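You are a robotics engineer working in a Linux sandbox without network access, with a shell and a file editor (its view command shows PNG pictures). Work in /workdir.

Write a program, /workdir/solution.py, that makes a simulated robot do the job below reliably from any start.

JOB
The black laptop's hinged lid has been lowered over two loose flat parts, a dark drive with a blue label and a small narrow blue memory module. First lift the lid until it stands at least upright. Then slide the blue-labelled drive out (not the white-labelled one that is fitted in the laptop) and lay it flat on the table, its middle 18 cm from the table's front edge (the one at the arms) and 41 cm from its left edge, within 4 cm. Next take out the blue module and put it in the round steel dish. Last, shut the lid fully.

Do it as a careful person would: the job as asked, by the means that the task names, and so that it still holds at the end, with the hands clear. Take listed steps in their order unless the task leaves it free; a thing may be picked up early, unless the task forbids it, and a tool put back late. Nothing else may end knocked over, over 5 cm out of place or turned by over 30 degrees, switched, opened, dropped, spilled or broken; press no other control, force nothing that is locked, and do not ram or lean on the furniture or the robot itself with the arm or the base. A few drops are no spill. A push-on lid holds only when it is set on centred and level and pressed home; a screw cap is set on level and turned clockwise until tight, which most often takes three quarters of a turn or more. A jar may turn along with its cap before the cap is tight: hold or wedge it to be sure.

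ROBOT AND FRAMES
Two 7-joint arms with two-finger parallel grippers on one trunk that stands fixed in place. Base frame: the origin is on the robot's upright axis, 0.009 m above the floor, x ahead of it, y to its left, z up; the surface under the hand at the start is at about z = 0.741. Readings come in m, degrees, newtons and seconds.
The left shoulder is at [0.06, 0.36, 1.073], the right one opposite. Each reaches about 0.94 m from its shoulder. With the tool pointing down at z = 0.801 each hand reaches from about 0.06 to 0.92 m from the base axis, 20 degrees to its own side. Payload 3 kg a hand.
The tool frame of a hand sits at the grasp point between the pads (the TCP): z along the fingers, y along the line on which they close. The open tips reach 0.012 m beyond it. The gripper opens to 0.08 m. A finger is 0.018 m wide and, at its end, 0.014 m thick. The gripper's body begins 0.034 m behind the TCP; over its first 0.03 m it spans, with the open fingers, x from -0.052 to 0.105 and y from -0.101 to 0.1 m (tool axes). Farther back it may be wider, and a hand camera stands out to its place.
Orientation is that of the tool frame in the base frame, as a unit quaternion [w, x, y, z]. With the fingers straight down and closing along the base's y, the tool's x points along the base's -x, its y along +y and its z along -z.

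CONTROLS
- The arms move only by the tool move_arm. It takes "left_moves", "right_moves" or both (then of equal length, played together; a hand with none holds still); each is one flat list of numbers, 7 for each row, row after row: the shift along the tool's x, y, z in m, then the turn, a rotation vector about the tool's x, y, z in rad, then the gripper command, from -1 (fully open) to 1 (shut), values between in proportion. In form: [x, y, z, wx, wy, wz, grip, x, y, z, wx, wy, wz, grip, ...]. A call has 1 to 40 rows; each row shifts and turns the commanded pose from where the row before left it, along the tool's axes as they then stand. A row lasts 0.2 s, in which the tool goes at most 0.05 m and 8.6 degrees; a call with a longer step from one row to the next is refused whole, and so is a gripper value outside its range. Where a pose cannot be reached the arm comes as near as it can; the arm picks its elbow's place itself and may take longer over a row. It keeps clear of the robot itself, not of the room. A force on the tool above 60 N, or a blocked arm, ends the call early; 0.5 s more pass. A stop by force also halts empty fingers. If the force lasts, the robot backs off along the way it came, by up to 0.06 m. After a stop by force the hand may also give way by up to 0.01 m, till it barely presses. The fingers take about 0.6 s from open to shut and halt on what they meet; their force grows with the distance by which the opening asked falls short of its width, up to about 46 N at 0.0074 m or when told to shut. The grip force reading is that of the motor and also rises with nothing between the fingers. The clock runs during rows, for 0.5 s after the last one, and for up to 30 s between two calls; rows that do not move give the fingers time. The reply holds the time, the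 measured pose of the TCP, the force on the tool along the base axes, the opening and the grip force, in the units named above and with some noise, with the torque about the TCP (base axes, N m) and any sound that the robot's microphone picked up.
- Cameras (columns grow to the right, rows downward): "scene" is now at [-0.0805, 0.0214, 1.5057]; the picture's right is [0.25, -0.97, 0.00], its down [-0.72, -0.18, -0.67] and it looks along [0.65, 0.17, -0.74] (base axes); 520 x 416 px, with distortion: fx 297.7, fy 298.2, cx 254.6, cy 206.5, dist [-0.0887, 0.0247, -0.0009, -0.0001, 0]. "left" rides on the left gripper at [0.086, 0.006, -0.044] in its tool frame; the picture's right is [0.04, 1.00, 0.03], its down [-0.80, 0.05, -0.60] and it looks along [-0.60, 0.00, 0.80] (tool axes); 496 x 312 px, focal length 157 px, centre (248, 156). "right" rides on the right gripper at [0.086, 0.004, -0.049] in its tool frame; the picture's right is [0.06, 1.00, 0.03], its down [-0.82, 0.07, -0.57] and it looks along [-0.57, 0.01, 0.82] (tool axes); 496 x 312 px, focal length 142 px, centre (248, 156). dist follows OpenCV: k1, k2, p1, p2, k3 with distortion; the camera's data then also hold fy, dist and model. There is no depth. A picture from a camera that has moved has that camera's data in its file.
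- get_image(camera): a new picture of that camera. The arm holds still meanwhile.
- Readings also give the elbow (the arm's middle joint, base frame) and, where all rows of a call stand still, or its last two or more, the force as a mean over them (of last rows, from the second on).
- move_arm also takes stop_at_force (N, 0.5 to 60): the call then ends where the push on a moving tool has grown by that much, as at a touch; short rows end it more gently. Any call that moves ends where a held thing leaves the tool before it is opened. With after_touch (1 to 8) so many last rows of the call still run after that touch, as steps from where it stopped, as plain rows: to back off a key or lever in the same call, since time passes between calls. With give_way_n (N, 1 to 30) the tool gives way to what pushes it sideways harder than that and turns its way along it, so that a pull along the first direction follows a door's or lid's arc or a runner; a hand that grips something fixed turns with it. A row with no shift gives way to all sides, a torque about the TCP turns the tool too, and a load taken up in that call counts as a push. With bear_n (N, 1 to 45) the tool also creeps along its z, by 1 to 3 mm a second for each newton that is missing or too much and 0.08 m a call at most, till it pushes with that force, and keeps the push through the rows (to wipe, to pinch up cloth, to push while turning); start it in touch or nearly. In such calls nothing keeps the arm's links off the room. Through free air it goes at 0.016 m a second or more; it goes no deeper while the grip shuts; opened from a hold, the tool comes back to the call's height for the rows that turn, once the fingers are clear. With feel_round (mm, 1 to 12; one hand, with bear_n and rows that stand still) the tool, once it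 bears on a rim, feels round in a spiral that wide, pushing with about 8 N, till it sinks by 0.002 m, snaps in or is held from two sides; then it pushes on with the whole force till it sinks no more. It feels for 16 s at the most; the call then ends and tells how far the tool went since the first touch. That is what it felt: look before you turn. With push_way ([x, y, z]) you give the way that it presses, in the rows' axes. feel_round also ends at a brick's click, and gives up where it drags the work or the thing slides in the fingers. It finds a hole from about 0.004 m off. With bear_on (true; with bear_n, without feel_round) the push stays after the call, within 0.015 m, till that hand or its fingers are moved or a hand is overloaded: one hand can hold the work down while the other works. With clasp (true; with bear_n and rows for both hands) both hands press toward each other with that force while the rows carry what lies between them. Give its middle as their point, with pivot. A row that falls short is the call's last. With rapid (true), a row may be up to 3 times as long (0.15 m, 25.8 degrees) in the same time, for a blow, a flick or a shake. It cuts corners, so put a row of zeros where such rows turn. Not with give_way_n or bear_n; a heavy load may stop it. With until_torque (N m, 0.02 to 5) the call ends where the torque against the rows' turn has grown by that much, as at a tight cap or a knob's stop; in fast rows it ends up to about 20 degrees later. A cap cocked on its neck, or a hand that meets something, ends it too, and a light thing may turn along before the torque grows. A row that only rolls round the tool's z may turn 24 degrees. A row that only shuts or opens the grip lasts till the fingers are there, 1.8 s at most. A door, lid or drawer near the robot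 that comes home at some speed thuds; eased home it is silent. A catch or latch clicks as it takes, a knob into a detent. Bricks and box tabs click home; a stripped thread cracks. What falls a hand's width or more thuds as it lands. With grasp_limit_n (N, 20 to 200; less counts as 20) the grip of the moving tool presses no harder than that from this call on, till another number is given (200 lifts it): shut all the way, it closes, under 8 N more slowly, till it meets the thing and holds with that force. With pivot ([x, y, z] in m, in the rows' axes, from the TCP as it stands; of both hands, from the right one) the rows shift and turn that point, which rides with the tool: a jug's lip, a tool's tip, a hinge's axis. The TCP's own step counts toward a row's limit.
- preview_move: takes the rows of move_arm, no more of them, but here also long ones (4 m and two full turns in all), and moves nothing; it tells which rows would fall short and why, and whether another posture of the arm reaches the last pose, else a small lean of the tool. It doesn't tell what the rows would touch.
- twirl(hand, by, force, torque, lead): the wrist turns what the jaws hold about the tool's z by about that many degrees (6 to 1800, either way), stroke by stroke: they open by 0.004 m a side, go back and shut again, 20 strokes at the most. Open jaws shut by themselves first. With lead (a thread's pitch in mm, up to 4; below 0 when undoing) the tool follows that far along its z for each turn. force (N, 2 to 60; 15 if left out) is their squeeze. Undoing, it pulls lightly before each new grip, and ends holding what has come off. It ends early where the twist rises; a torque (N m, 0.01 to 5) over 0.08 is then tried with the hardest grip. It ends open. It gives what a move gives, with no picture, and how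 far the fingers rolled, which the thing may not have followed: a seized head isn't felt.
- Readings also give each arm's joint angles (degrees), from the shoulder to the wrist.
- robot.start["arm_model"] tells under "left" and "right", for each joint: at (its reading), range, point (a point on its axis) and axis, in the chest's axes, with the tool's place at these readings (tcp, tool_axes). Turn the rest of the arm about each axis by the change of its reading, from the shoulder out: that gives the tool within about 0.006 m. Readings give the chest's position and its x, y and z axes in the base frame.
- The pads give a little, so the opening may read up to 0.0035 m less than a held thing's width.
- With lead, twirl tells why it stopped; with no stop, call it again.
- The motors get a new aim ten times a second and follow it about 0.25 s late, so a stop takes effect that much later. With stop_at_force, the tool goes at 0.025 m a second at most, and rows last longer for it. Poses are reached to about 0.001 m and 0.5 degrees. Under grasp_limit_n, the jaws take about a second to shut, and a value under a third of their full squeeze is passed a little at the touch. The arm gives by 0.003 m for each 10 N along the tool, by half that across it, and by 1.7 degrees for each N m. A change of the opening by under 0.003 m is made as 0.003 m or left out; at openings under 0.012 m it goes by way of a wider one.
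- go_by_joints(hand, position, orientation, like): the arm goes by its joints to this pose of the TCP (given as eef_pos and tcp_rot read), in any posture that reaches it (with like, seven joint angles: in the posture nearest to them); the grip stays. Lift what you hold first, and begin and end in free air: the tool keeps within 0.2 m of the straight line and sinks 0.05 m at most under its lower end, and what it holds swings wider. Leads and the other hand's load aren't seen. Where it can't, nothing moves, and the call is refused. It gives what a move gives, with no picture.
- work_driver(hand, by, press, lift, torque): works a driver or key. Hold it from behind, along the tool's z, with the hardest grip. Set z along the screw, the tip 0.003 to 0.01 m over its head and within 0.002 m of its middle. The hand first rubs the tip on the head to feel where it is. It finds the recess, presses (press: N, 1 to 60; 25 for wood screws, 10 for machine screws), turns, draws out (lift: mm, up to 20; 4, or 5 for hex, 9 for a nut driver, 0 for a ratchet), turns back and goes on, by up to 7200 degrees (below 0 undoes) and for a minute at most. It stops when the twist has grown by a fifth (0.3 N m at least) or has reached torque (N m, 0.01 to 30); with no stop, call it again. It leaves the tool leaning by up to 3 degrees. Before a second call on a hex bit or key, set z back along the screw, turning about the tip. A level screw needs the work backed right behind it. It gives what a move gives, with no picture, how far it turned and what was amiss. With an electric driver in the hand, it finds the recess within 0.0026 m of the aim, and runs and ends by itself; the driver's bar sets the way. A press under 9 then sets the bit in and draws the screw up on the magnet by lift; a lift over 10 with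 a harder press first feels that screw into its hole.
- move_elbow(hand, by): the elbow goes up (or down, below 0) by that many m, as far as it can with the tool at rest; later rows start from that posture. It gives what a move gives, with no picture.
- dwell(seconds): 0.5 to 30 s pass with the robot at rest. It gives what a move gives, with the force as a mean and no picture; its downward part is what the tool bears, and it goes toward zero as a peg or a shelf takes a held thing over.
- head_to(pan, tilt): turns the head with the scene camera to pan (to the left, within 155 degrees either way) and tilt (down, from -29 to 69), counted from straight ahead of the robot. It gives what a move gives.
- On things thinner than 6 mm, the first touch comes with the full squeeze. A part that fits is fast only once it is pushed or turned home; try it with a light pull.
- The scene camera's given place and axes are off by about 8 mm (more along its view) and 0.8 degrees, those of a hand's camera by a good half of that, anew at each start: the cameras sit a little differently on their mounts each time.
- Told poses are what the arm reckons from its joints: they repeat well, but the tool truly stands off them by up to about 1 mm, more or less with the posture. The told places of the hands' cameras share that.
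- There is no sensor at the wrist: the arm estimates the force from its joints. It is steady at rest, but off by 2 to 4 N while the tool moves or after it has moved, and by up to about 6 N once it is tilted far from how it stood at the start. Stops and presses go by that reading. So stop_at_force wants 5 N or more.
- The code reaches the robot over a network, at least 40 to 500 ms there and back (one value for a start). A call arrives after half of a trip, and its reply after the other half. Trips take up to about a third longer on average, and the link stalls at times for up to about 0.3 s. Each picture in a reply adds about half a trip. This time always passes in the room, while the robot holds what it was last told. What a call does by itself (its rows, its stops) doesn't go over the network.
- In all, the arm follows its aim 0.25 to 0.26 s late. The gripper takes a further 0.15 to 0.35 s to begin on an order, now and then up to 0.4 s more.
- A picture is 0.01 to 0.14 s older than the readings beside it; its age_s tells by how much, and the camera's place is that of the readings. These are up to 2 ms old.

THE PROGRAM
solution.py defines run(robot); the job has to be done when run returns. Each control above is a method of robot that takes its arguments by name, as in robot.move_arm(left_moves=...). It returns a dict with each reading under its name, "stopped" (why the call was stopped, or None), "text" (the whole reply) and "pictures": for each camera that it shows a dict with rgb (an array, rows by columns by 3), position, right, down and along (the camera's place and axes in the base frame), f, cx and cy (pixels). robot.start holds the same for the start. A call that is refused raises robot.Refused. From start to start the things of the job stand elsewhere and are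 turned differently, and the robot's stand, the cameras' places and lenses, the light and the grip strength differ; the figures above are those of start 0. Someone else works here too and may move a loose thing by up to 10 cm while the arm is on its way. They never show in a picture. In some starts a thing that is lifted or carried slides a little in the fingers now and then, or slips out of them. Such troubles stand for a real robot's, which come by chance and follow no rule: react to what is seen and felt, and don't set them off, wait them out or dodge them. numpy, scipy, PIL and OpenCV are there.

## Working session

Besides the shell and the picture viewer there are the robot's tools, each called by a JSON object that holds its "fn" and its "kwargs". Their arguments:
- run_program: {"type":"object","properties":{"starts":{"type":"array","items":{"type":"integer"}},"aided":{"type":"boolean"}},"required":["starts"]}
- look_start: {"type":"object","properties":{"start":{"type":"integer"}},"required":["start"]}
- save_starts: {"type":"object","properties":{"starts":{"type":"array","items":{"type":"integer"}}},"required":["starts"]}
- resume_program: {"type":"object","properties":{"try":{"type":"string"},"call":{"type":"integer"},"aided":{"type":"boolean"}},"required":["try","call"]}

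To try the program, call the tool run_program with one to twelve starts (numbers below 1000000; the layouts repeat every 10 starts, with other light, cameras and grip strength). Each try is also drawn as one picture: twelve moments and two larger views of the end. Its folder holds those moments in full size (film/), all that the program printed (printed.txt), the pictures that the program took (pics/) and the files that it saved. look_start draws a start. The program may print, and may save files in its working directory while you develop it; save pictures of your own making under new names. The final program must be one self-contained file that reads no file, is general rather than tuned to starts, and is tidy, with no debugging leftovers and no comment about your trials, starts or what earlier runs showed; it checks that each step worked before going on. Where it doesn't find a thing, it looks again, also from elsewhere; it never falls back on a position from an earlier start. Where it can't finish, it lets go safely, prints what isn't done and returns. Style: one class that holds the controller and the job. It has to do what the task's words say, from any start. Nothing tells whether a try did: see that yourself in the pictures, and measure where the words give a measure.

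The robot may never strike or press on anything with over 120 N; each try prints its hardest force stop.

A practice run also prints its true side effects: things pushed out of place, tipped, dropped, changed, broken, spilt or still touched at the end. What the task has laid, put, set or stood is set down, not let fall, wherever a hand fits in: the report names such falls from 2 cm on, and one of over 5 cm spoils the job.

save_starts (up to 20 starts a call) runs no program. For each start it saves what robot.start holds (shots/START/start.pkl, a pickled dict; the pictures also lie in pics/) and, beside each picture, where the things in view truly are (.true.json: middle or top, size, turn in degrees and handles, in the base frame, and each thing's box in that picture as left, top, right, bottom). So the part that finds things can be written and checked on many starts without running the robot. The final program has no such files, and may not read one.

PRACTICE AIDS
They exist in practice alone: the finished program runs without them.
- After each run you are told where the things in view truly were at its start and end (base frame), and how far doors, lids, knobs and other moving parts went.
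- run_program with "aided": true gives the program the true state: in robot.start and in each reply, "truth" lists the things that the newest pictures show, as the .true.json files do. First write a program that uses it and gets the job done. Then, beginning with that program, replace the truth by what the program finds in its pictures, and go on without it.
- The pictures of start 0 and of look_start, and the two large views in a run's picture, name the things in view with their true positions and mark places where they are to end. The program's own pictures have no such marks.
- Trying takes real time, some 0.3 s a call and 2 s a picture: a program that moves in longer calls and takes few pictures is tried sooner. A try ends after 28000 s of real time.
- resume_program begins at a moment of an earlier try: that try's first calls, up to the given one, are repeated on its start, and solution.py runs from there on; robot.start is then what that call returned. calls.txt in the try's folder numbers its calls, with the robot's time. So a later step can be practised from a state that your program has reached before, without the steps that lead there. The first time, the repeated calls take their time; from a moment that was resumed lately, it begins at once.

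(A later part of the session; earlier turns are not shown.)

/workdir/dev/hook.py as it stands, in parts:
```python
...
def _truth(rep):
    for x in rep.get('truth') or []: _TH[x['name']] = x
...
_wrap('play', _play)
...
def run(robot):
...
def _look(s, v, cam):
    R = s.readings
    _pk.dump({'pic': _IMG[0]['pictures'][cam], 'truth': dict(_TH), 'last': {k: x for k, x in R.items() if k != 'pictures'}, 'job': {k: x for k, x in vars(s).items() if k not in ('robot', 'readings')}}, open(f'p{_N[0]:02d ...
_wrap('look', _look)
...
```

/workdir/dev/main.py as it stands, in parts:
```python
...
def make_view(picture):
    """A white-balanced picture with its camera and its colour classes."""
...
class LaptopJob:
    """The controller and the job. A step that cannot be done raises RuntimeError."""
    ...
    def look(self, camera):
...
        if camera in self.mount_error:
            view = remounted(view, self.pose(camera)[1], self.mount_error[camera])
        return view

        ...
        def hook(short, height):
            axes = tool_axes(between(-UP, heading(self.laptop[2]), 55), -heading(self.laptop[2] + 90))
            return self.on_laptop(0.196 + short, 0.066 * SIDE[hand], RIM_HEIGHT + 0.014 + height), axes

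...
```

```bash
cd /workdir && sed -n 451,900p dev/main.py
```

```text
    def look_over_table(self):
        """Rough places of laptop and dish; returns the view and the table's corner."""
        for pan, tilt in ((8, 50), (18, 42), (-4, 46)):
            self.readings = self.robot.head_to(pan=pan, tilt=tilt)
            view = self.look("scene")
            corner = find_table_roughly(view, self.table)
            if corner is None:
                continue
            around = np.r_[self.on_table(corner, 0.5, 0.38)[:2], corner[2]]
            self.laptop = search_laptop(view, around, self.table, 0.27, 45, [15])
            self.dish = find_dish(view, self.on_table(corner, 0.35, 0.35, DISH_HEIGHT), 0.4)
            if self.laptop is not None and self.dish is not None:
                return view, corner
        raise RuntimeError("the table, the laptop and the dish were not all found")

    def feel_table(self, hand, spot):
        down = pointing_down(0)
        self.travel(hand, (self.above(spot, 0.15), down), (self.above(spot, 0.035 + TIP), down))
        if not self.touch_down(hand, -0.03):
            raise RuntimeError("the table was not felt")
        self.table += self.tip_height(hand)

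    def calibrate_camera(self, hand, spot):
        self.travel(hand, (self.above(spot, 0.1), pointing_down(0)))
        for height, yaw in ((0.05, 0), (0.07, 20), (0.045, -20), (0.09, 0)):
            self.travel(hand, (self.above(spot, height), pointing_down(yaw)))
            error = find_mount_error(self.look(hand), *self.pose(hand))
            if error is not None:
                self.mount_error[hand] = error
                return
        raise RuntimeError(f"the {hand} camera did not make out its fingers")

    def measure_table_edges(self, hand, guess):
        for from_front, from_left, height in ((0.17, 0.18, 0.3), (0.14, 0.12, 0.36), (0.2, 0.25, 0.36)):
            self.travel(hand, (self.on_table(guess, from_front, from_left, height), pointing_down(guess[2])))
            view = self.look(hand)
            corner = fit_table(view, guess, self.table)
            if corner is not None:
                self.drive_goal = self.on_table(corner, DRIVE_FROM_FRONT, DRIVE_FROM_LEFT)
                self.see_dish(view)
                return
        raise RuntimeError("the table's edges were not found")

    def see_dish(self, view):
        dish = find_dish(view, self.above(self.dish, DISH_HEIGHT), 0.22)
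        if dish is not None:
            self.dish = dish
        return dish is not None

    # ------------------------------------------------------------ the laptop

    def on_laptop(self, from_hinge, to_left, height):
        yaw = self.laptop[2]
        return self.above(self.laptop, height) - from_hinge * heading(yaw) + to_left * heading(yaw + 90)

    def from_hinge(self, place):
        return (self.on_laptop(0, 0, 0) - place) @ heading(self.laptop[2])

    def in_laptop(self, place, margin=0.0):
        aside = (place - self.on_laptop(0, 0, 0)) @ heading(self.laptop[2] + 90)
        return abs(aside) < HALF_WIDTH + margin and 0 < self.from_hinge(place) < BASE_DEPTH + margin

    def near_and_far_hand(self):
        return sorted(SIDE, key=lambda hand: apart(SHOULDER[hand], self.on_laptop(0, 0.1 * SIDE[hand], 0)))

    def ready_pose(self, hand):
        """Above the front corner on the hand's side: clear of the lid, with the whole laptop in view."""
        return self.on_laptop(0.25, 0.22 * SIDE[hand], 0.265), self.lid_pose(hand, 0, 0, 20, slant=0)[1]

    def lid_pose(self, hand, angle, overlap, lean, slant=24, outside=False, away=0.0):
        """The open hand astride the lid's free edge, with the lid at `angle`.

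        The lower finger reaches `overlap` under the edge or, with `outside`, the upper one over it. The hand
        comes in at a slant from its own side, so that it acts close to the hand that pins the base.
        """
        back, left = heading(self.laptop[2]), heading(self.laptop[2] + 90)
        fingers, upper = between(-UP, back, lean), between(-UP, back, lean + 90)
        along_lid = between(-back, UP, angle)
        sign = 1 if outside else -1
        edge = self.on_laptop(0, 0.07 * SIDE[hand], HINGE_HEIGHT) + LID_LENGTH * along_lid
        edge += outside * LID_THICKNESS * between(-back, UP, angle + 90)
        edge_on_pad = sign * (lean + angle - 90) > 0
        tip = edge + overlap * (fingers if edge_on_pad else -along_lid)
        fingers = between(fingers, -SIDE[hand] * left, slant)
        return tip - (TIP + away) * fingers - sign * OPEN / 2 * upper, tool_axes(fingers, SIDE[hand] * upper)

    def inspect_laptop(self):
        """Measure the laptop's place and lid angle afresh; leaves the near hand ready, the far one at rest."""
        near, far = self.near_and_far_hand()
        self.rest(far)
        for lift in (0.0, 0.05, 0.1):
            position, axes = self.ready_pose(near)
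            self.opening[near] = OPEN
            self.travel(near, (position + lift * (UP - heading(self.laptop[2])), axes))
            view = self.look(near)
            laptop = search_laptop(view, self.laptop, self.table, 0.03, 0, range(0, 121, 8))
            if laptop is None:
                laptop = search_laptop(view, self.laptop, self.table, 0.12, 30, range(0, 121, 12))
            if laptop is not None:
                self.laptop = laptop
                return near, far
        raise RuntimeError("the laptop was not found again")

    def confirm_laptop(self, hand):
        """Refine the laptop's place from close by; tells whether it still stands where it was."""
        laptop, share = fit_laptop(self.look(hand), self.laptop, self.table, 0.3)
        if share < 0.25 or apart(laptop, self.laptop) > 0.015 or abs(laptop[2] - self.laptop[2]) > 4:
            return False
        self.laptop[:3] = laptop[:3]
        return True

    def press_on_rim(self, hand, low, high):
        """Lower the fingers and, if they meet the rim between the two heights, keep them pressed on it."""
        if not self.touch_down(hand, low - 0.006) or not low < self.tip_height(hand) < high:
            return False
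        way = self.pose(hand)[1].T @ between(-UP, -heading(self.laptop[2]), 12)
        return not self.stand(hand, 10, bear_n=PIN_FORCE, push_way=way.tolist(), bear_on=True)

    def unpin(self, hand):
        """Take the load off the arm, which has given under it, and lift the fingers clear of the rim."""
        for _ in range(5):
            if self.tip_height(hand) > RIM_HEIGHT + 0.005:
                break
            self.shift(hand, 0.012 * between(UP, heading(self.laptop[2]), 12), step=0.006)
        self.shift(hand, 0.005 * UP - 0.03 * heading(self.laptop[2]))

    def pin_under_lid(self, hand):
        """Reach in under the low lid, camera on top, and hook both open fingers over the front rim."""
        def hook(short, height):
            axes = tool_axes(between(-UP, heading(self.laptop[2]), 55), -heading(self.laptop[2] + 90))
            return self.on_laptop(0.196 + short, 0.066 * SIDE[hand], RIM_HEIGHT + 0.014 + height), axes

        self.change_posture(hand, hook(0.08, 0.17), CAMERA_UP_POSTURE)
        self.travel(hand, hook(0.05, 0.03))
        if not self.confirm_laptop(hand):
            return False
        self.travel(hand, hook(0.02, 0.012), hook(0, 0.006), step=0.02)
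        return self.press_on_rim(hand, RIM_HEIGHT - 0.007, RIM_HEIGHT + 0.003)

    def pin_from_above(self, hand):
        """Stand both open fingers on the front rim."""
        def over_rim(short, height):
            place = self.on_laptop(0.198 + short, 0.055 * SIDE[hand], RIM_HEIGHT + TIP + height)
            return place, pointing_down(self.laptop[2], 8)

        self.travel(hand, over_rim(0.05, 0.11), over_rim(0, 0.04))
        if not self.confirm_laptop(hand):
            return False
        self.travel(hand, over_rim(0, 0.008), step=0.02)
        return self.press_on_rim(hand, RIM_HEIGHT - 0.004, RIM_HEIGHT + 0.005)

    def swing_lid(self, hand, pinning, poses):
        """Lead the lid through poses; should the base get away from the pinning hand, ease it back."""
        pinned_height = self.tip_height(pinning)
        rows = self.rows(hand, poses, step=0.01)
        for piece in np.array_split(rows, 1 + len(rows) // 8):
            before = self.pose(hand)
            if self.play(hand, piece) or self.tip_height(pinning) < pinned_height - 0.005:
                self.move(hand, before, step=0.005)
                return False
        return True

    def leave_lid(self, hand, outside=False):
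        """Take the finger off the lid, draw the hand back along its fingers and go to the ready pose."""
        position, axes = self.pose(hand)
        eased = position + (0.018 if outside else -0.018) * SIDE[hand] * axes[:, 1]
        self.move(hand, (eased, axes), (eased - 0.05 * axes[:, 2], axes), step=0.015)
        self.travel(hand, self.ready_pose(hand))

    def lift_lid(self, near, far):
        """Raise the low lid half way. The finger draws out as it goes, so its drag lifts and does not shove."""
        if self.pin_under_lid(near):
            start = self.laptop[3] - 5
            self.travel(far, self.ready_pose(far), self.lid_pose(far, start, 0.02, 47, away=0.06))
            if not self.move(far, self.lid_pose(far, start, 0.02, 47), stop_at_force=10):
                path = np.linspace([start, 0.02], [HALF_OPEN, 0.012], 12)[1:]
                self.swing_lid(far, near, [self.lid_pose(far, angle, overlap, 47) for angle, overlap in path])
            self.leave_lid(far)
            self.rest(far)
        self.unpin(near)
        self.shift(near, 0.18 * UP - 0.05 * heading(self.laptop[2]), step=0.04)
        self.change_posture(near, self.ready_pose(near), USUAL_POSTURE)

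    def push_lid(self, near, far):
        """Push the half-open lid past upright. The finger slides inward, so its drag holds the hinge down."""
        if self.pin_from_above(far):
            start = self.laptop[3] - 6
            self.travel(near, self.lid_pose(near, start, 0.011, 52, away=0.04))
            path = np.linspace([start, 0.011], [WIDE_OPEN, 0.017], 10)
            self.swing_lid(near, far, [self.lid_pose(near, angle, overlap, 52) for angle, overlap in path])
            self.leave_lid(near)
        self.unpin(far)

    def open_lid(self):
        for tries_left in range(6, -1, -1):
            near, far = self.inspect_laptop()
            if self.laptop[3] > (95 if tries_left > 3 else 91):
                return
            if tries_left and self.laptop[3] < ROOM_FOR_HAND:
                self.lift_lid(near, far)
            elif tries_left:
                self.push_lid(near, far)
        raise RuntimeError(f"the lid stands at only {self.laptop[3]:.0f} degrees")

    def lower_lid(self, near, far):
        """Draw the lid down and press it home; tells whether it was felt to lie on the base."""
        def on_lid(angle, away=0.0):
            overlap = np.interp(angle, [HALF_OPEN, WIDE_OPEN], [0.018, 0.011])
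            lean, slant = np.interp(angle, [15, 60], [5, 40]), np.interp(angle, [15, 60], [0, 24])
            return self.lid_pose(near, angle, overlap, lean, slant, outside=True, away=away)

        angle = self.laptop[3]
        steep = angle > HALF_OPEN + 5
        if steep and not self.pin_from_above(far):
            self.unpin(far)
            return False
        self.travel(near, on_lid(angle + 5, away=0.05))
        self.move(near, on_lid(angle + 5), step=0.012)
        if steep:
            drawn = self.swing_lid(near, far, [on_lid(a) for a in np.linspace(angle, HALF_OPEN - 3, 10)])
            self.unpin(far)
            self.shift(far, 0.08 * (UP + heading(self.laptop[2] + 135 * SIDE[far])), step=0.04)
            self.rest(far)
            if not drawn:
                self.leave_lid(near, outside=True)
                return False
            angle = HALF_OPEN - 8
        self.move(near, *[on_lid(a) for a in np.linspace(angle, min(angle, 5), 12)], step=0.01)
        shut_height = HINGE_HEIGHT + LID_THICKNESS
        for force in (15, 28, 40):
            self.touch_down(near, shut_height - 0.03, force)
            shut = self.tip_height(near) < shut_height + 0.0015
            if shut:
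                break
        self.shift(near, 0.08 * UP)
        return shut

    def shut_lid(self):
        near, far = self.inspect_laptop()
        for _ in range(4):
            felt_shut = self.lower_lid(near, far)
            near, far = self.inspect_laptop()
            if felt_shut and self.laptop[3] < 3:
                return
        raise RuntimeError(f"the lid did not go home; it stands at {self.laptop[3]:.0f} degrees")

    # ------------------------------------------------------------ the loose parts

    def goal(self, part):
        """Where a part is to lie. The drive gives way a little to a dish that stands close to its place."""
        if part is MODULE:
            return self.above(self.dish, 0)
        from_dish = self.drive_goal - self.above(self.dish, 0)
        return self.drive_goal + unit(from_dish) * np.clip(0.13 - np.linalg.norm(from_dish), 0, 0.02)

    def top_of(self, part, place):
        """The middle of the part's top, were it to lie at this place."""
        seat = part.seat if self.in_laptop(place) else DISH_FLOOR * (apart(place, self.dish) < DISH_RADIUS)
        return self.above(place, seat + part.thickness)

    def hand_for(self, part, place):
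        """The hand that best reaches a place and the part's goal; the other one makes way."""
        hand, other = sorted(SIDE, key=lambda h: apart(SHOULDER[h], place) + 0.2 * apart(SHOULDER[h], self.goal(part)))
        self.rest(other)
        return hand

    def clear_of_lid(self, place, height):
        """A point over a place, or far enough in front of it for the hand to turn there."""
        return self.above(place, height) - max(0.0, 0.19 - self.from_hinge(place)) * heading(self.laptop[2])

    def see_part(self, hand, part, around, span):
        view = self.look(hand)
        self.see_dish(view)
        found = find_part(view, part, self.top_of(part, around), span)
        if found is not None and abs(self.top_of(part, found[0])[2] - found[0][2]) > 0.001:
            found = find_part(view, part, self.top_of(part, found[0]), 0.09)
        if found is not None:
            self.seen_at[part.name] = found[0]
        return found

    def seek(self, part):
        """Look for a part where it last was, then over the laptop and over the table; gives place and yaw."""
        looks = [(self.seen_at[part.name], 0.08)] if part.name in self.seen_at else []
        looks += [(self.on_laptop(0.11, to_left, 0), 0.12) for to_left in (0, 0.07, -0.07)]
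        looks += [(self.on_laptop(0.2, 0, 0), 0.08), (self.on_laptop(0.29, 0, 0), 0.15), (self.goal(part), 0.15)]
        for place, height in looks:
            hand = self.hand_for(part, place)
            axes = pointing_down(self.laptop[2])
            self.travel(hand, (self.clear_of_lid(place, 0.15), axes), (self.clear_of_lid(place, height), axes))
            found = self.see_part(hand, part, place, 0.22)
            if found is not None:
                return found
        raise RuntimeError(f"the {part.name} was not found")

    def grasp_pose(self, place, yaw, lean, height):
        """The hand astride a part that lies along `yaw`, with the finger tips at `height`."""
        axes = pointing_down(yaw, lean)
        return self.above(place - TIP * axes[:, 2], height + TIP), axes

    def lean_to_reach(self, hand, place, yaw):
        """The least lean along the part with which the hand reaches it with some reserve."""
        farther = place + 0.006 * unit(self.above(place, 0) - self.above(SHOULDER[hand], 0))
        for lean in range(0, 26, 5):
            rows = self.rows(hand, [self.grasp_pose(farther, yaw, lean, height) for height in (0.05, 0)], 1, 180)
            if "fall short" not in self.robot.preview_move(**{hand + "_moves": rows.ravel().tolist()})["text"]:
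                break
        return lean

    def pick(self, hand, part, place, yaw, along):
        """Hover over the part, aim by the hand camera, and pinch it `along` from its middle."""
        reach = place - SHOULDER[hand]
        easiest = np.degrees(np.arctan2(reach[1], reach[0])) - 15 * SIDE[hand]
        yaw = easiest + (yaw - easiest + 90) % 180 - 90
        self.opening[hand] = part.opening
        self.travel(hand, (self.clear_of_lid(place, 0.11), pointing_down(yaw)))
        lean = self.lean_to_reach(hand, place + along * heading(yaw), yaw)
        self.travel(hand, self.grasp_pose(place, yaw, lean, 0.045))
        found = self.see_part(hand, part, place, 0.16)
        if found is None:
            return False
        turned = (found[1] - yaw + 90) % 180 - 90
        if apart(found[0], place) > 0.015 or abs(turned) > 12:
            return False
        yaw += turned
        place = found[0] + along * heading(yaw)
        self.travel(hand, self.grasp_pose(place, yaw, lean, 0.026), step=0.01)
        self.touch_down(hand, part.lowest if self.in_laptop(place) else -0.006)
        self.grip(hand, 0.0, grasp_limit_n=part.squeeze)
        if not self.holds(hand, part):
            self.grip(hand, part.opening)
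            return False
        self.carrying = hand
        return True

    def holds(self, hand, part):
        return abs(self.readings[hand + "_grip_width"] - part.width) < 0.005

    def carry_through(self, hand, part, *positions):
        """Carry the part level through positions; tells whether it is still in the fingers."""
        axes = self.pose(hand)[1]
        stopped = self.move(hand, *[(position, axes) for position in positions], step=0.015)
        self.seen_at[part.name] = self.pose(hand)[0]
        return not stopped and self.holds(hand, part)

    def carry(self, hand, part):
        """Draw the part out low over the laptop's front rim and bring it over its goal."""
        start = self.pose(hand)[0]
        offset = start - self.seen_at[part.name]
        height = DISH_HEIGHT + 0.011 + TIP
        way_out = [self.above(start, height)]
        if self.in_laptop(start):
            outside = start - (BASE_DEPTH + 0.04 - self.from_hinge(start)) * heading(self.laptop[2])
            way_out = [self.above(start, RIM_HEIGHT + 0.009 + TIP), self.above(outside, height)]
        if not self.carry_through(hand, part, *way_out, self.above(self.goal(part) + offset, height)):
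            return False
        for _ in range(4):
            aim = self.goal(part)
            if not self.see_dish(self.look(hand)) and part is MODULE:
                if not self.carry_through(hand, part, self.pose(hand)[0] - 0.05 * heading(self.laptop[2])):
                    return False
                continue
            if not self.carry_through(hand, part, self.above(self.goal(part) + offset, height)):
                return False
            if apart(aim, self.goal(part)) < 0.015:
                return True
        raise RuntimeError("the dish was not found again")

    def set_down(self, hand, opening):
        self.touch_down(hand, -0.006)
        self.grip(hand, opening)
        self.carrying = None

    def bring(self, part):
        """Bring a part to its goal, taking it up anew wherever it slips, until it is seen to lie there."""
        misses = 0
        for _ in range(12):
            place, yaw = self.seek(part)
            if apart(place, self.goal(part)) < part.within:
                return
            hand = self.hand_for(part, place)
            if self.pick(hand, part, place, yaw, (0, 0, -0.014, 0.014, -0.024, 0.024)[misses % 6]):
                misses = 0
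                if self.carry(hand, part) or self.holds(hand, part):
                    self.set_down(hand, part.opening)
                self.carrying = None
            else:
                misses += 1
            self.shift(hand, (0.07 - self.tip_height(hand)) * UP)
            self.opening[hand] = OPEN
        raise RuntimeError(f"the {part.name} could not be brought to its place")

    def check_parts(self):
        for part in (DRIVE, MODULE):
            self.bring(part)

    # ------------------------------------------------------------ the job

    def let_go(self):
        """From wherever the work has stopped: set down what is held, and draw both hands away."""
        if self.carrying:
            self.set_down(self.carrying, min(OPEN, self.readings[self.carrying + "_grip_width"] + 0.014))
        for hand in sorted(SIDE, key=self.tip_height, reverse=True):
            position, axes = self.pose(hand)
            if apart(position, self.rest_pose(hand)[0]) < 0.02:
                continue
            if self.laptop is not None and self.in_laptop(position, 0.01) and self.tip_height(hand) < 0.02:
                self.unpin(hand)
            self.shift(hand, -0.08 * axes[:, 2])
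            self.shift(hand, (0.28 - self.tip_height(hand)) * UP - 0.05 * heading(0))
            try:
                self.change_posture(hand, self.rest_pose(hand), USUAL_POSTURE)
            except (RuntimeError, self.robot.Refused) as trouble:
                print(f"The {hand} hand stays above the table: {trouble}")

    def run(self):
        steps = [("find the things", self.survey),
                 ("open the lid", self.open_lid),
                 ("lay the drive on the table", lambda: self.bring(DRIVE)),
                 ("put the module in the dish", lambda: self.bring(MODULE)),
                 ("shut the lid", self.shut_lid),
                 ("check that both parts still lie in their places", self.check_parts),
                 ("draw the hands back", lambda: [self.rest(hand) for hand in SIDE])]
        for done, (_, step) in enumerate(steps):
            try:
                step()
            except (RuntimeError, self.robot.Refused) as trouble:
                print(f"Stopped: {trouble}. Not done: {'; '.join(name for name, _ in steps[done:])}.")
                self.let_go()
                return
        print("Done: the drive lies on the table, the module is in the dish and the lid is shut.")


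def run(robot):
    LaptopJob(robot).run()
```

```bash
cd /workdir && cat dev/hook.py; cat dev/lg.sh; cat dev/mp.py; ls; ls runs
```

```text
# ---- development hook (not part of the final program)
import pickle as _pk, time as _tm
np.set_printoptions(precision=4, suppress=True, linewidth=200)
def _log(*a):
    with open('log.txt', 'a') as f: print(*a, file=f)
_TH = {}; _N = [0]
def _truth(rep):
    for x in rep.get('truth') or []: _TH[x['name']] = x
def _lap():
    l = _TH.get('laptop screen lid')
    return None if l is None else np.array([*l['pivot'][:2], np.degrees(np.arctan2(-l['axis'][0], l['axis'][1])), l['now']])
def _wrap(name, after):
    f = getattr(LaptopJob, name)
    def g(self, *a, **k):
        r = f(self, *a, **k); after(self, r, *a, **k); return r
    setattr(LaptopJob, name, g)
def _play(s, r, h, rows, **k):
    R = s.readings; _truth(R)
    extra = [l[:150] for l in R['text'].split('\n') if not l.startswith(('left', 'right', 'time', 'chest', 'head', 'stop', 'truth'))]
    _log(f" t{R['time']} {h[0]} p{s.pose(h)[0]} tip{s.tip_height(h)*1e3:.1f} F{R[h+'_ft_force']} w{R[h+'_grip_width']}", *[x for x in k if x != 'push_way'], ('TOUCH' if 'changed by as' in r else r[:110]) if r else '', extra or '')
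_wrap('play', _play)
def _look(s, v, cam):
    R = s.readings; _truth(R)
    _pk.dump({'pic': R['pictures'][cam], 'truth': dict(_TH), 'last': {k: x for k, x in R.items() if k != 'pictures'}, 'job': {k: x for k, x in vars(s).items() if k not in ('robot', 'readings')}}, open(f'p{_N[0]:02d}_{cam}_x.pkl', 'wb')); _N[0] += 1
_wrap('look', _look)
def _e(s): return '' if _lap() is None else np.round((s.laptop - _lap()) * [1e3, 1e3, 1, 1], 1)
_wrap('inspect_laptop', lambda s, r: _log(f'inspect p{_N[0]-1}', r[0], s.laptop, 'err', _e(s), 'share', round(max(_SH[-6:]), 2)))
_wrap('confirm_laptop', lambda s, r, h: _log(f'confirm p{_N[0]-1}', r, 'err', _e(s), 'share', round(_SH[-1], 2)))
_wrap('survey', lambda s, r: _log('survey', round(s.table, 4), s.drive_goal, s.dish, _TH.get('table front strip', {}).get('top')))
_wrap('see_part', lambda s, r, h, p, *a: _log(f'see p{_N[0]-1}', p.name, r and (r[0], round(r[1], 1)), [_TH.get({'drive': 'solid state drive', 'module': 'blue memory module'}[p.name], {}).get(k) for k in ('centre', 'yaw', 'tilt')], 'dish', s.dish[:2]))
for _n in ('press_on_rim', 'swing_lid', 'lower_lid', 'pick', 'carry', 'lean_to_reach'):
    _wrap(_n, lambda s, r, h, *a, _n=_n: _log(_n, h, r, f'tip{s.tip_height(h)*1e3:.1f}', s.readings[h + '_ft_force'], s.readings[h + '_grip_width']))
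_SH = []; _fl = fit_laptop
def fit_laptop(*a):
    r = _fl(*a); _SH.append(float(r[1])); return r
#!/bin/bash
sed 's/ \[\]$//; s/stopped in row \([0-9]*\)[^:]*: the force on the tool changed by as much.*/STOP\1/; s/, /,/g; s/ q \[[^]]*\]//; s/left/L/; s/right/R/' $1/log.txt | sed "s/ \\['stops so far.*//" | sed -n "${2:-1,\$}p" | cut -c1-${3:-230}
import sys,pickle,numpy as np
from PIL import Image
out,cols,sc,g=sys.argv[1],int(sys.argv[2]),float(sys.argv[3]),float(sys.argv[4])
ims=[pickle.load(open(f,'rb'))['pic']['rgb'] for f in sys.argv[5:]]
ims=[Image.fromarray((255*(np.asarray(i)/255.)**g).astype('uint8')).resize((int(i.shape[1]*sc),int(i.shape[0]*sc)),Image.LANCZOS) for i in ims]
w=max(i.width for i in ims);h=max(i.height for i in ims)
M=Image.new('RGB',(w*cols,h*((len(ims)+cols-1)//cols)))
for k,i in enumerate(ims): M.paste(i,((k%cols)*w,(k//cols)*h))
M.save(out)
dev
pics
runs
shots
solution.py
start0
002_start1
003_start0
004_start0
005_start0
006_start2
006_start3
007_start1
007_start10
007_start4
007_start5
007_start6
007_start7
007_start8
007_start9
008_start5
008_start7
009_start12
009_start13
009_start19
009_start7
010_start10
010_start19
```

```bash
cd /workdir && python - <<'E'
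s=open('dev/main.py').read()
s=s.replace('''        self.readings = self.robot.get_image(camera=camera)
        view = make_view(self.readings["pictures"][camera])
''','''        view = make_view(self.robot.get_image(camera=camera)["pictures"][camera])
''')
s=s.replace('''            self.readings = self.robot.head_to(pan=pan, tilt=tilt)
''','''            self.robot.head_to(pan=pan, tilt=tilt)
''')
open('dev/main.py','w').write(s)
h=open('dev/hook.py').read()
h=h.replace('''def _look(s, v, cam):
    R = s.readings; _truth(R)
    _pk.dump({'pic': R['pictures'][cam],''','''_IMG = [None]
class _Proxy:
    def __init__(s, r): s._r = r
    def __getattr__(s, n): return getattr(s._r, n)
    def get_image(s, **k):
        _IMG[0] = s._r.get_image(**k); _truth(_IMG[0]); return _IMG[0]
def run(robot):
    _truth(robot.start)
    LaptopJob(_Proxy(robot)).run()
def _look(s, v, cam):
    R = s.readings
    _pk.dump({'pic': _IMG[0]['pictures'][cam],''')
open('dev/hook.py','w').write(h)
E
grep -n "get_image\|head_to" dev/main.py dev/hook.py; cat dev/main.py dev/hook.py > solution.py; python -c "import solution"
```

```text
dev/main.py:429:        view = make_view(self.robot.get_image(camera=camera)["pictures"][camera])
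dev/main.py:453:            self.robot.head_to(pan=pan, tilt=tilt)
dev/hook.py:28:    def get_image(s, **k):
dev/hook.py:29:        _IMG[0] = s._r.get_image(**k); _truth(_IMG[0]); return _IMG[0]
```

{"fn": "run_program", "kwargs": {"starts": [19,10], "aided": true}}

```text
start 19: the program ran to its end; ended at 38 s after 23 calls; force stops 0; side effects: none; picture: runs/011_start19/film.png
truly, at the start (base frame, m): laptop screen lid middle [0.799, -0.05, 0.788], turned to 15.0 degrees (shut 0.0, open 130.0); solid state drive middle [0.774, -0.126, 0.757], turned -129.0 degrees; table front strip top [0.403, -0.416, 0.743], turned -97.0 degrees; steel screw dish middle [0.502, 0.139, 0.754], turned 114.0 degrees; tweezer leaf middle [0.665, -0.311, 0.748], turned to -0.0 degrees (shut 0.0, open 3.0); steel tweezers middle [0.669, -0.308, 0.743], turned 40.0 degrees; yellow-capped precision screwdriver middle [0.751, -0.334, 0.748], turned -1.0 degrees; clear purple screwdriver middle [0.67, 0.14, 0.748], turned 37.0 degrees; right laptop speaker middle [0.719, -0.124, 0.749], turned -81.0 degrees; long black and orange screwdriver middle [0.826, -0.262, 0.751], turned -5.0 degrees; thick black screwdriver middle [0.82, -0.279, 0.752], turned -1.0 degrees
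truly, at the end (base frame, m): laptop screen lid middle [0.799, -0.05, 0.788], turned to 15.0 degrees (shut 0.0, open 130.0); solid state drive middle [0.774, -0.126, 0.757], turned -129.0 degrees; table front strip top [0.403, -0.416, 0.743], turned -97.0 degrees; blue memory module middle [0.791, 0.019, 0.751], turned -178.0 degrees; steel screw dish middle [0.502, 0.139, 0.754], turned 114.0 degrees; tweezer leaf middle [0.665, -0.311, 0.748], turned to -0.0 degrees (shut 0.0, open 3.0); steel tweezers middle [0.669, -0.308, 0.743], turned 40.0 degrees; keyboard ribbon end middle [0.666, -0.552, 0.764], turned to -0.0 degrees (shut 0.0, open 80.0); keyboard ribbon fold middle [0.656, -0.563, 0.759], turned to -1.6 degrees (shut 0.0, open 80.0); old laptop keyboard middle [0.598, -0.621, 0.746], turned -53.0 degrees; laptop top case middle [0.603, -0.616, 0.747], turned -53.0 degrees; silver foil tape middle [0.637, -0.619, 0.749], turned to -0.0 degrees (shut 0.0, open 150.0)
truly, parts that move: laptop screen lid turns from 0 (shut) to 130 (open) degrees: 15 at the start, 15 to 15 on the way, 15 at the end; tweezer leaf turns from 0 (shut) to 3 (open) degrees: -0 at the start, -0 to -0 on the way, -0 at the end; keyboard ribbon end turns from 0 (shut) to 80 (open) degrees: -0 at the start, -0 to -0 on the way, -0 at the end; keyboard ribbon fold turns from 0 (shut) to 80 (open) degrees: -1.6 at the start, -1.6 to -1.6 on the way, -1.6 at the end; silver foil tape turns from 0 (shut) to 150 (open) degrees: -0 at the start, -0 to -0 on the way, -0 at the end
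Stopped: the table's edges were not found. Not done: find the things; open the lid; lay the drive on the table; put the module in the dish; shut the lid; check that both parts still lie in their places; draw the hands back.

start 10: the program ran to its end; ended at 232 s after 115 calls; force stops 0; side effects: none; picture: runs/011_start10/film.png
truly, at the start (base frame, m): laptop screen lid middle [0.736, 0.161, 0.787], turned to 15.0 degrees (shut 0.0, open 130.0); solid state drive middle [0.745, 0.078, 0.755], turned 166.0 degrees; table front strip top [0.43, -0.286, 0.741], turned -83.0 degrees; steel screw dish middle [0.31, 0.231, 0.752], turned -64.0 degrees; clear purple screwdriver middle [0.658, 0.37, 0.746], turned 61.0 degrees; green socket board middle [0.694, 0.295, 0.75], turned -58.0 degrees; tweezer leaf middle [0.63, -0.122, 0.746], turned to -0.0 degrees (shut 0.0, open 3.0); steel tweezers middle [0.633, -0.118, 0.742], turned 52.0 degrees
truly, at the end (base frame, m): laptop screen lid middle [0.838, 0.223, 0.852], turned to 103.0 degrees (shut 0.0, open 130.0); solid state drive middle [0.449, 0.017, 0.744], turned 167.0 degrees; table front strip top [0.43, -0.286, 0.741], turned -83.0 degrees; blue memory module middle [0.311, 0.227, 0.746], turned -163.0 degrees; steel screw dish middle [0.311, 0.229, 0.752], turned -64.0 degrees; clear purple screwdriver middle [0.658, 0.37, 0.746], turned 61.0 degrees; old laptop keyboard middle [0.675, -0.446, 0.744], turned -29.0 degrees; laptop top case middle [0.677, -0.439, 0.745], turned -29.0 degrees; keyboard ribbon fold middle [0.703, -0.369, 0.757], turned to -1.6 degrees (shut 0.0, open 80.0); green socket board middle [0.696, 0.294, 0.75], turned -58.0 degrees
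truly, parts that move: laptop screen lid turns from 0 (shut) to 130 (open) degrees: 15 at the start, 14.3 to 103 on the way, 103 at the end; tweezer leaf turns from 0 (shut) to 3 (open) degrees: -0 at the start, -0 to -0 on the way, -0 at the end; keyboard ribbon fold turns from 0 (shut) to 80 (open) degrees: -1.6 at the start, -1.6 to -1.6 on the way, -1.6 at the end; silver foil tape turns from 0 (shut) to 150 (open) degrees: -0 at the start, -0 to -0 on the way, -0 at the end; keyboard ribbon root turns from 0 (shut) to 80 (open) degrees: -1.8 at the start, -1.8 to -1.8 on the way, -1.8 at the end
Stopped: the left hand did not get where it had to (out of reach). Not done: put the module in the dish; shut the lid; check that both parts still lie in their places; draw the hands back.
```

```bash
cd /workdir && bash dev/lg.sh runs/011_start10 '1,$' 200; ls runs/011_start19; python dev/mp.py dev/m.png 2 1.5 0.8 runs/011_start19/p0[0345]*.pkl
```

```text
 t1.6 l p[0.4197 0.4001 1.0708] tip317.8 F[0.4,1.3,0.8] w0.08  
 t4.1 r p[ 0.4194 -0.4002  1.0702] tip317.2 F[0.9,1.6,-0.2] w0.08  
 t10.9 r p[0.4232 0.0201 0.787 ] tip34.0 F[0.2,1.2,-0.5] w0.08  
 t17.7 r p[0.4229 0.0199 0.7529] tip-0.1 F[-0.4,0.3,-0.4] w0.08 stop_at_force TOUCH 
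 t19.1 r p[0.4229 0.02   0.7529] tip-0.1 F[-0.3,0.4,-0.3] w0.08 stop_at_force TOUCH 
 t20.2 r p[0.4232 0.0214 0.8408] tip87.9 F[0.6,1.2,-1.6] w0.08  
 t21.4 r p[0.422  0.0214 0.7907] tip37.8 F[-0.4,0.8,0.2] w0.08  
 t25.3 r p[ 0.4189 -0.3985  1.073 ] tip320.1 F[0.6,2.6,-1.0] w0.08  
 t28.2 l p[0.4224 0.0204 0.8404] tip87.5 F[-0.1,2.3,1.8] w0.08  
 t29.4 l p[0.4226 0.0221 0.7914] tip38.5 F[1.7,1.7,0.7] w0.08  
 t32.1 l p[0.3868 0.2482 1.0414] tip288.5 F[0.6,0.0,0.9] w0.08  
 t33.6 l p[0.3512 0.3042 1.1012] tip348.3 F[-0.1,1.2,-0.1] w0.08  
survey 0.7409 [0.4481 0.0171 0.7409] [0.3129 0.2297 0.7629] [0.43,-0.286,0.741]
 t36.5 l p[0.4645 0.2702 1.0057] tip252.8 F[-0.5,0.1,0.1] w0.08  
inspect p5 L [ 0.814   0.2116 31.9068 13.3645] err [-1.   1.6 -0.  -1.6] share 0.99
 t41.4 l p[0.5706 0.1374 0.7996] tip46.7 F[-4.4,0.2,-2.0] w0.08  
confirm p6 True err [ 0.4  2.2  0.3 -1.6] share 0.95
 t43.3 l p[0.6138 0.1641 0.7747] tip21.8 F[-4.8,1.3,-1.5] w0.08  
 t46.3 l p[0.6143 0.1643 0.7658] tip12.9 F[-3.1,-1.1,-0.6] w0.08 stop_at_force TOUCH 
 t47.7 l p[0.6143 0.1643 0.7657] tip12.8 F[-3.0,-1.0,-0.8] w0.08 stop_at_force TOUCH 
 t50.5 l p[0.6142 0.1639 0.765 ] tip12.1 F[-10.4,7.4,42.5] w0.08 bear_n bear_on  
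press_on_rim L True tip12.1 [-10.4,7.4,42.5] 0.08
 t56.2 r p[0.7001 0.0227 0.8453] tip92.4 F[-0.7,2.2,-0.4] w0.08  
 t60.0 r p[0.7212 0.0641 0.8097] tip56.8 F[-0.2,0.9,0.3] w0.08 stop_at_force  
 t62.4 r p[0.7397 0.0744 0.876 ] tip123.1 F[3.4,1.1,-11.9] w0.08  
 t64.5 r p[0.7681 0.093  0.9242] tip171.3 F[1.8,-0.7,-11.8] w0.08  
 t66.7 r p[0.8055 0.1172 0.9592] tip206.3 F[-2.5,-0.6,-8.2] w0.08  
swing_lid R True tip206.3 [-2.5,-0.6,-8.2] 0.08
 t68.6 r p[0.7782 0.0753 0.9784] tip225.5 F[0.6,3.9,1.2] w0.08  
 t70.5 r p[ 0.7223 -0.1078  1.0064] tip253.5 F[0.0,2.9,-0.1] w0.08  
 t74.7 r p[ 0.4194 -0.4004  1.0712] tip318.3 F[0.4,1.0,-1.2] w0.08  
 t76.0 l p[0.616  0.1625 0.7652] tip12.3 F[-1.8,-2.2,13.1] w0.08  
 t77.3 l p[0.6154 0.1656 0.771 ] tip18.1 F[-4.0,-1.1,-2.6] w0.08  
 t78.7 l p[0.6175 0.1668 0.7826] tip29.7 F[-4.3,-0.5,-3.0] w0.08  
 t79.8 l p[0.592  0.1508 0.7884] tip35.5 F[-2.9,-1.1,-1.8] w0.08  
 t81.6 l p[0.5499 0.1243 0.9681] tip215.2 F[-3.5,0.8,-1.1] w0.08  
 t84.8 l p[0.4867 0.2649 1.0055] tip252.6 F[-1.7,2.6,0.6] w0.08  
inspect p7 L [ 0.8149  0.2107 32.2917 64.4774] err [-1.1  0.7  0.3 -0.8] share 0.88
 t89.9 r p[0.6756 0.058  0.8076] tip54.7 F[-0.4,1.7,0.1] w0.08  
confirm p8 True err [-0.7 -0.8  0.1 -0.8] share 0.53
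 t92.3 r p[0.6764 0.0583 0.7753] tip22.4 F[0.4,1.3,-0.7] w0.08  
 t95.3 r p[0.6761 0.0583 0.7668] tip13.9 F[0.6,2.0,0.4] w0.08 stop_at_force TOUCH 
 t96.9 r p[0.676  0.0582 0.7668] tip13.9 F[0.3,1.6,0.4] w0.08 stop_at_force TOUCH 
 t99.6 r p[0.6759 0.0582 0.7664] tip13.5 F[-4.1,-3.6,41.7] w0.08 bear_n bear_on  
press_on_rim R True tip13.5 [-4.1,-3.6,41.7] 0.08
 t102.3 l p[0.6747 0.2293 0.9748] tip221.9 F[-2.3,-1.0,-0.8] w0.08  
 t104.7 l p[0.73   0.2429 0.9647] tip211.8 F[-10.1,-4.3,-3.6] w0.08  
 t106.8 l p[0.7752 0.2709 0.9755] tip222.6 F[-9.7,-2.4,-1.1] w0.08  
 t108.9 l p[0.8216 0.2993 0.9701] tip217.2 F[-6.3,-2.7,-1.3] w0.08  
swing_lid L True tip217.2 [-6.3,-2.7,-1.3] 0.08
 t111.6 l p[0.7739 0.2937 0.9834] tip230.5 F[-2.6,0.1,-1.1] w0.08  
 t113.9 l p[0.4867 0.261  1.0044] tip251.5 F[-0.9,-0.8,0.1] w0.08  
 t115.3 r p[0.6769 0.059  0.7668] tip13.9 F[-1.4,0.2,26.1] w0.08  
 t116.6 r p[0.677 0.059 0.767] tip14.1 F[2.8,3.3,6.9] w0.08  
 t117.9 r p[0.6779 0.0589 0.7745] tip21.6 F[0.2,1.5,-0.8] w0.08  
 t119.1 r p[0.6522 0.0435 0.7793] tip26.4 F[1.9,2.1,-1.0] w0.08  
 t122.8 r p[ 0.4174 -0.3986  1.0706] tip317.7 F[1.0,2.0,-1.7] w0.08  
 t124.5 l p[0.4857 0.2625 1.0071] tip254.2 F[-0.9,0.5,-0.5] w0.08  
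inspect p9 L [ 0.8151  0.2128 32.2601 98.4239] err [-1.9  2.8  0.3 -4.5] share 0.88
 t128.8 l p[0.6551 0.1117 0.8623] tip109.4 F[0.2,1.5,-0.3] w0.08  
see p10 drive (array([0.7487,0.0774,0.7579]),76.4) [[0.747,0.078,0.755],166.0,0] dish [0.3129 0.2297]
 t133.6 l p[0.6962 0.0442 0.8505] tip97.6 F[-1.1,1.3,-0.3] w0.08  
lean_to_reach L 0 tip97.6 [-1.1,1.3,-0.3] 0.08
 t135.0 l p[0.7491 0.077  0.7977] tip44.8 F[0.0,1.1,1.1] w0.08  
see p11 drive (array([0.7466,0.0757,0.7579]),76.3) [[0.747,0.078,0.755],166.0,0] dish [0.3129 0.2297]
 t136.6 l p[0.7464 0.0764 0.7787] tip25.8 F[1.2,0.6,0.1] w0.08  
 t139.9 l p[0.7468 0.0766 0.7651] tip12.2 F[-0.6,0.4,0.9] w0.08 stop_at_force  
 t141.9 l p[0.7466 0.0763 0.7646] tip11.7 F[-0.5,1.1,0.9] w0.0691 grasp_limit_n  
pick L True tip11.7 [-0.5,1.1,0.9] 0.0691
 t145.3 l p[0.5889 0.0191 0.7866] tip33.7 F[1.0,0.2,0.7] w0.0443 stopped in row 14 (L hand): the held thing left the tool; the commanded pose is now the measured one 
carry L False tip33.7 [1.0,0.2,0.7] 0.0443
 t146.4 l p[0.5888 0.0192 0.8232] tip70.3 F[-0.1,0.7,0.2] w0.0  
 t151.0 l p[0.5889 0.0195 0.8211] tip68.2 F[-0.3,1.1,0.3] w0.0797  
see p12 drive (array([0.612 ,0.019 ,0.7479]),76.4) [[0.611,0.019,0.744],166.0,0] dish [0.3129 0.2297]
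 t155.9 l p[0.6127 0.0187 0.8511] tip98.2 F[0.1,0.6,0.3] w0.0797  
lean_to_reach L 0 tip98.2 [0.1,0.6,0.3] 0.0797
 t157.3 l p[0.6113 0.0186 0.798 ] tip45.1 F[-1.2,0.8,1.0] w0.0797  
see p13 drive (array([0.6106,0.0186,0.7479]),76.4) [[0.611,0.019,0.744],166.0,0] dish [0.3129 0.2297]
 t158.9 l p[0.6112 0.0185 0.7787] tip25.8 F[0.6,1.3,1.2] w0.0797  
 t164.6 l p[0.6114 0.0184 0.7542] tip1.3 F[0.5,1.5,-0.2] w0.0797 stop_at_force TOUCH 
 t166.1 l p[0.6117 0.0184 0.7542] tip1.3 F[0.4,1.6,-0.3] w0.0797 stop_at_force TOUCH 
 t168.1 l p[0.6111 0.0183 0.7544] tip1.5 F[1.4,2.2,-1.4] w0.0691 grasp_limit_n  
pick L True tip1.5 [1.4,2.2,-1.4] 0.0691
 t171.6 l p[0.4493 0.0181 0.7849] tip32.0 F[0.1,-0.1,-1.3] w0.0691  
 t173.0 l p[0.4484 0.0168 0.7859] tip33.0 F[-0.3,-0.8,-0.7] w0.0691  
carry L True tip33.0 [-0.3,-0.8,-0.7] 0.0691
 t179.6 l p[0.4487 0.0164 0.7542] tip1.3 F[0.1,1.7,0.5] w0.0691 stop_at_force TOUCH 
 t181.1 l p[0.4487 0.0163 0.7542] tip1.3 F[0.9,1.5,0.9] w0.0691 stop_at_force TOUCH 
 t183.1 l p[0.4487 0.0163 0.7542] tip1.3 F[0.9,1.3,0.2] w0.08  
 t184.6 l p[0.4481 0.0167 0.8223] tip69.4 F[0.8,0.8,-0.4] w0.08  
 t189.1 l p[0.4477 0.0165 0.8203] tip67.4 F[0.6,1.2,1.1] w0.08  
see p15 drive (array([0.4498,0.0168,0.7479]),76.6) [[0.449,0.017,0.744],167.0,0] dish [0.3129 0.2297]
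 t191.9 l p[0.6547 0.1117 0.8621] tip109.2 F[0.7,1.1,0.2] w0.08  
see p16 module (array([0.7069,0.2179,0.7499]),23.4) [[0.704,0.221,0.749],-161.0,2] dish [0.3129 0.2297]
 t194.1 l p[0.6212 0.1635 0.8505] tip97.6 F[1.3,1.2,0.0] w0.0363  
lean_to_reach L 0 tip97.6 [1.3,1.2,0.0] 0.0363
 t195.7 l p[0.707  0.2179 0.7987] tip45.8 F[-1.0,1.1,1.0] w0.0363  
see p17 module (array([0.7053,0.2197,0.7499]),18.8) [[0.704,0.221,0.749],-161.0,2] dish [0.3129 0.2297]
 t197.3 l p[0.7049 0.2198 0.7789] tip26.0 F[0.8,2.4,0.6] w0.0363  
 t201.3 l p[0.7056 0.2199 0.7621] tip9.2 F[-0.3,2.9,1.5] w0.0363 stop_at_force TOUCH 
 t202.9 l p[0.7055 0.2197 0.7621] tip9.2 F[-0.6,2.2,0.5] w0.0363 stop_at_force TOUCH 
 t205.2 l p[0.7053 0.2207 0.7622] tip9.3 F[-0.9,4.6,1.0] w0.0211 grasp_limit_n  
pick L True tip9.3 [-0.9,4.6,1.0] 0.0211
 t212.2 l p[0.3113 0.2316 0.7865] tip33.6 F[1.1,1.8,1.1] w0.0211  
 t213.5 l p[0.3117 0.2309 0.7854] tip32.5 F[0.8,1.0,1.8] w0.0211  
carry L True tip32.5 [0.8,1.0,1.8] 0.0211
 t216.7 l p[0.3108 0.2311 0.7698] tip16.9 F[0.2,0.2,1.1] w0.0109 stop_at_force stopped in row 14 (L hand): the held thing left the tool; the commanded pose is now the measured one 
 t219.7 l p[0.3107 0.2311 0.7604] tip7.5 F[-0.1,0.1,0.8] w0.0 stop_at_force TOUCH 
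 t221.0 l p[0.3107 0.2311 0.7604] tip7.5 F[-0.1,-0.2,0.7] w0.0 stop_at_force TOUCH 
 t223.1 l p[0.3107 0.2311 0.7604] tip7.5 F[-0.2,-0.2,0.3] w0.036  
 t224.6 l p[0.3103 0.2311 0.7965] tip43.6 F[-0.4,0.8,0.1] w0.036  
 t226.3 l p[0.3111 0.2313 0.7972] tip44.3 F[-0.6,0.9,0.4] w0.08  
 t227.2 l p[0.3115 0.2311 0.799 ] tip46.1 F[-0.2,1.5,1.0] w0.08  
 t228.2 l p[0.3113 0.2309 0.7989] tip46.0 F[-0.3,1.5,0.9] w0.08  
 t229.1 l p[0.3114 0.2309 0.7989] tip46.0 F[-0.3,1.5,1.0] w0.08  
calls.txt
film
film.png
log.txt
p00_scene_x.pkl
p01_right_x.pkl
p02_left_x.pkl
p03_left_x.pkl
p04_left_x.pkl
p05_left_x.pkl
pics
printed.txt
solution.py
```

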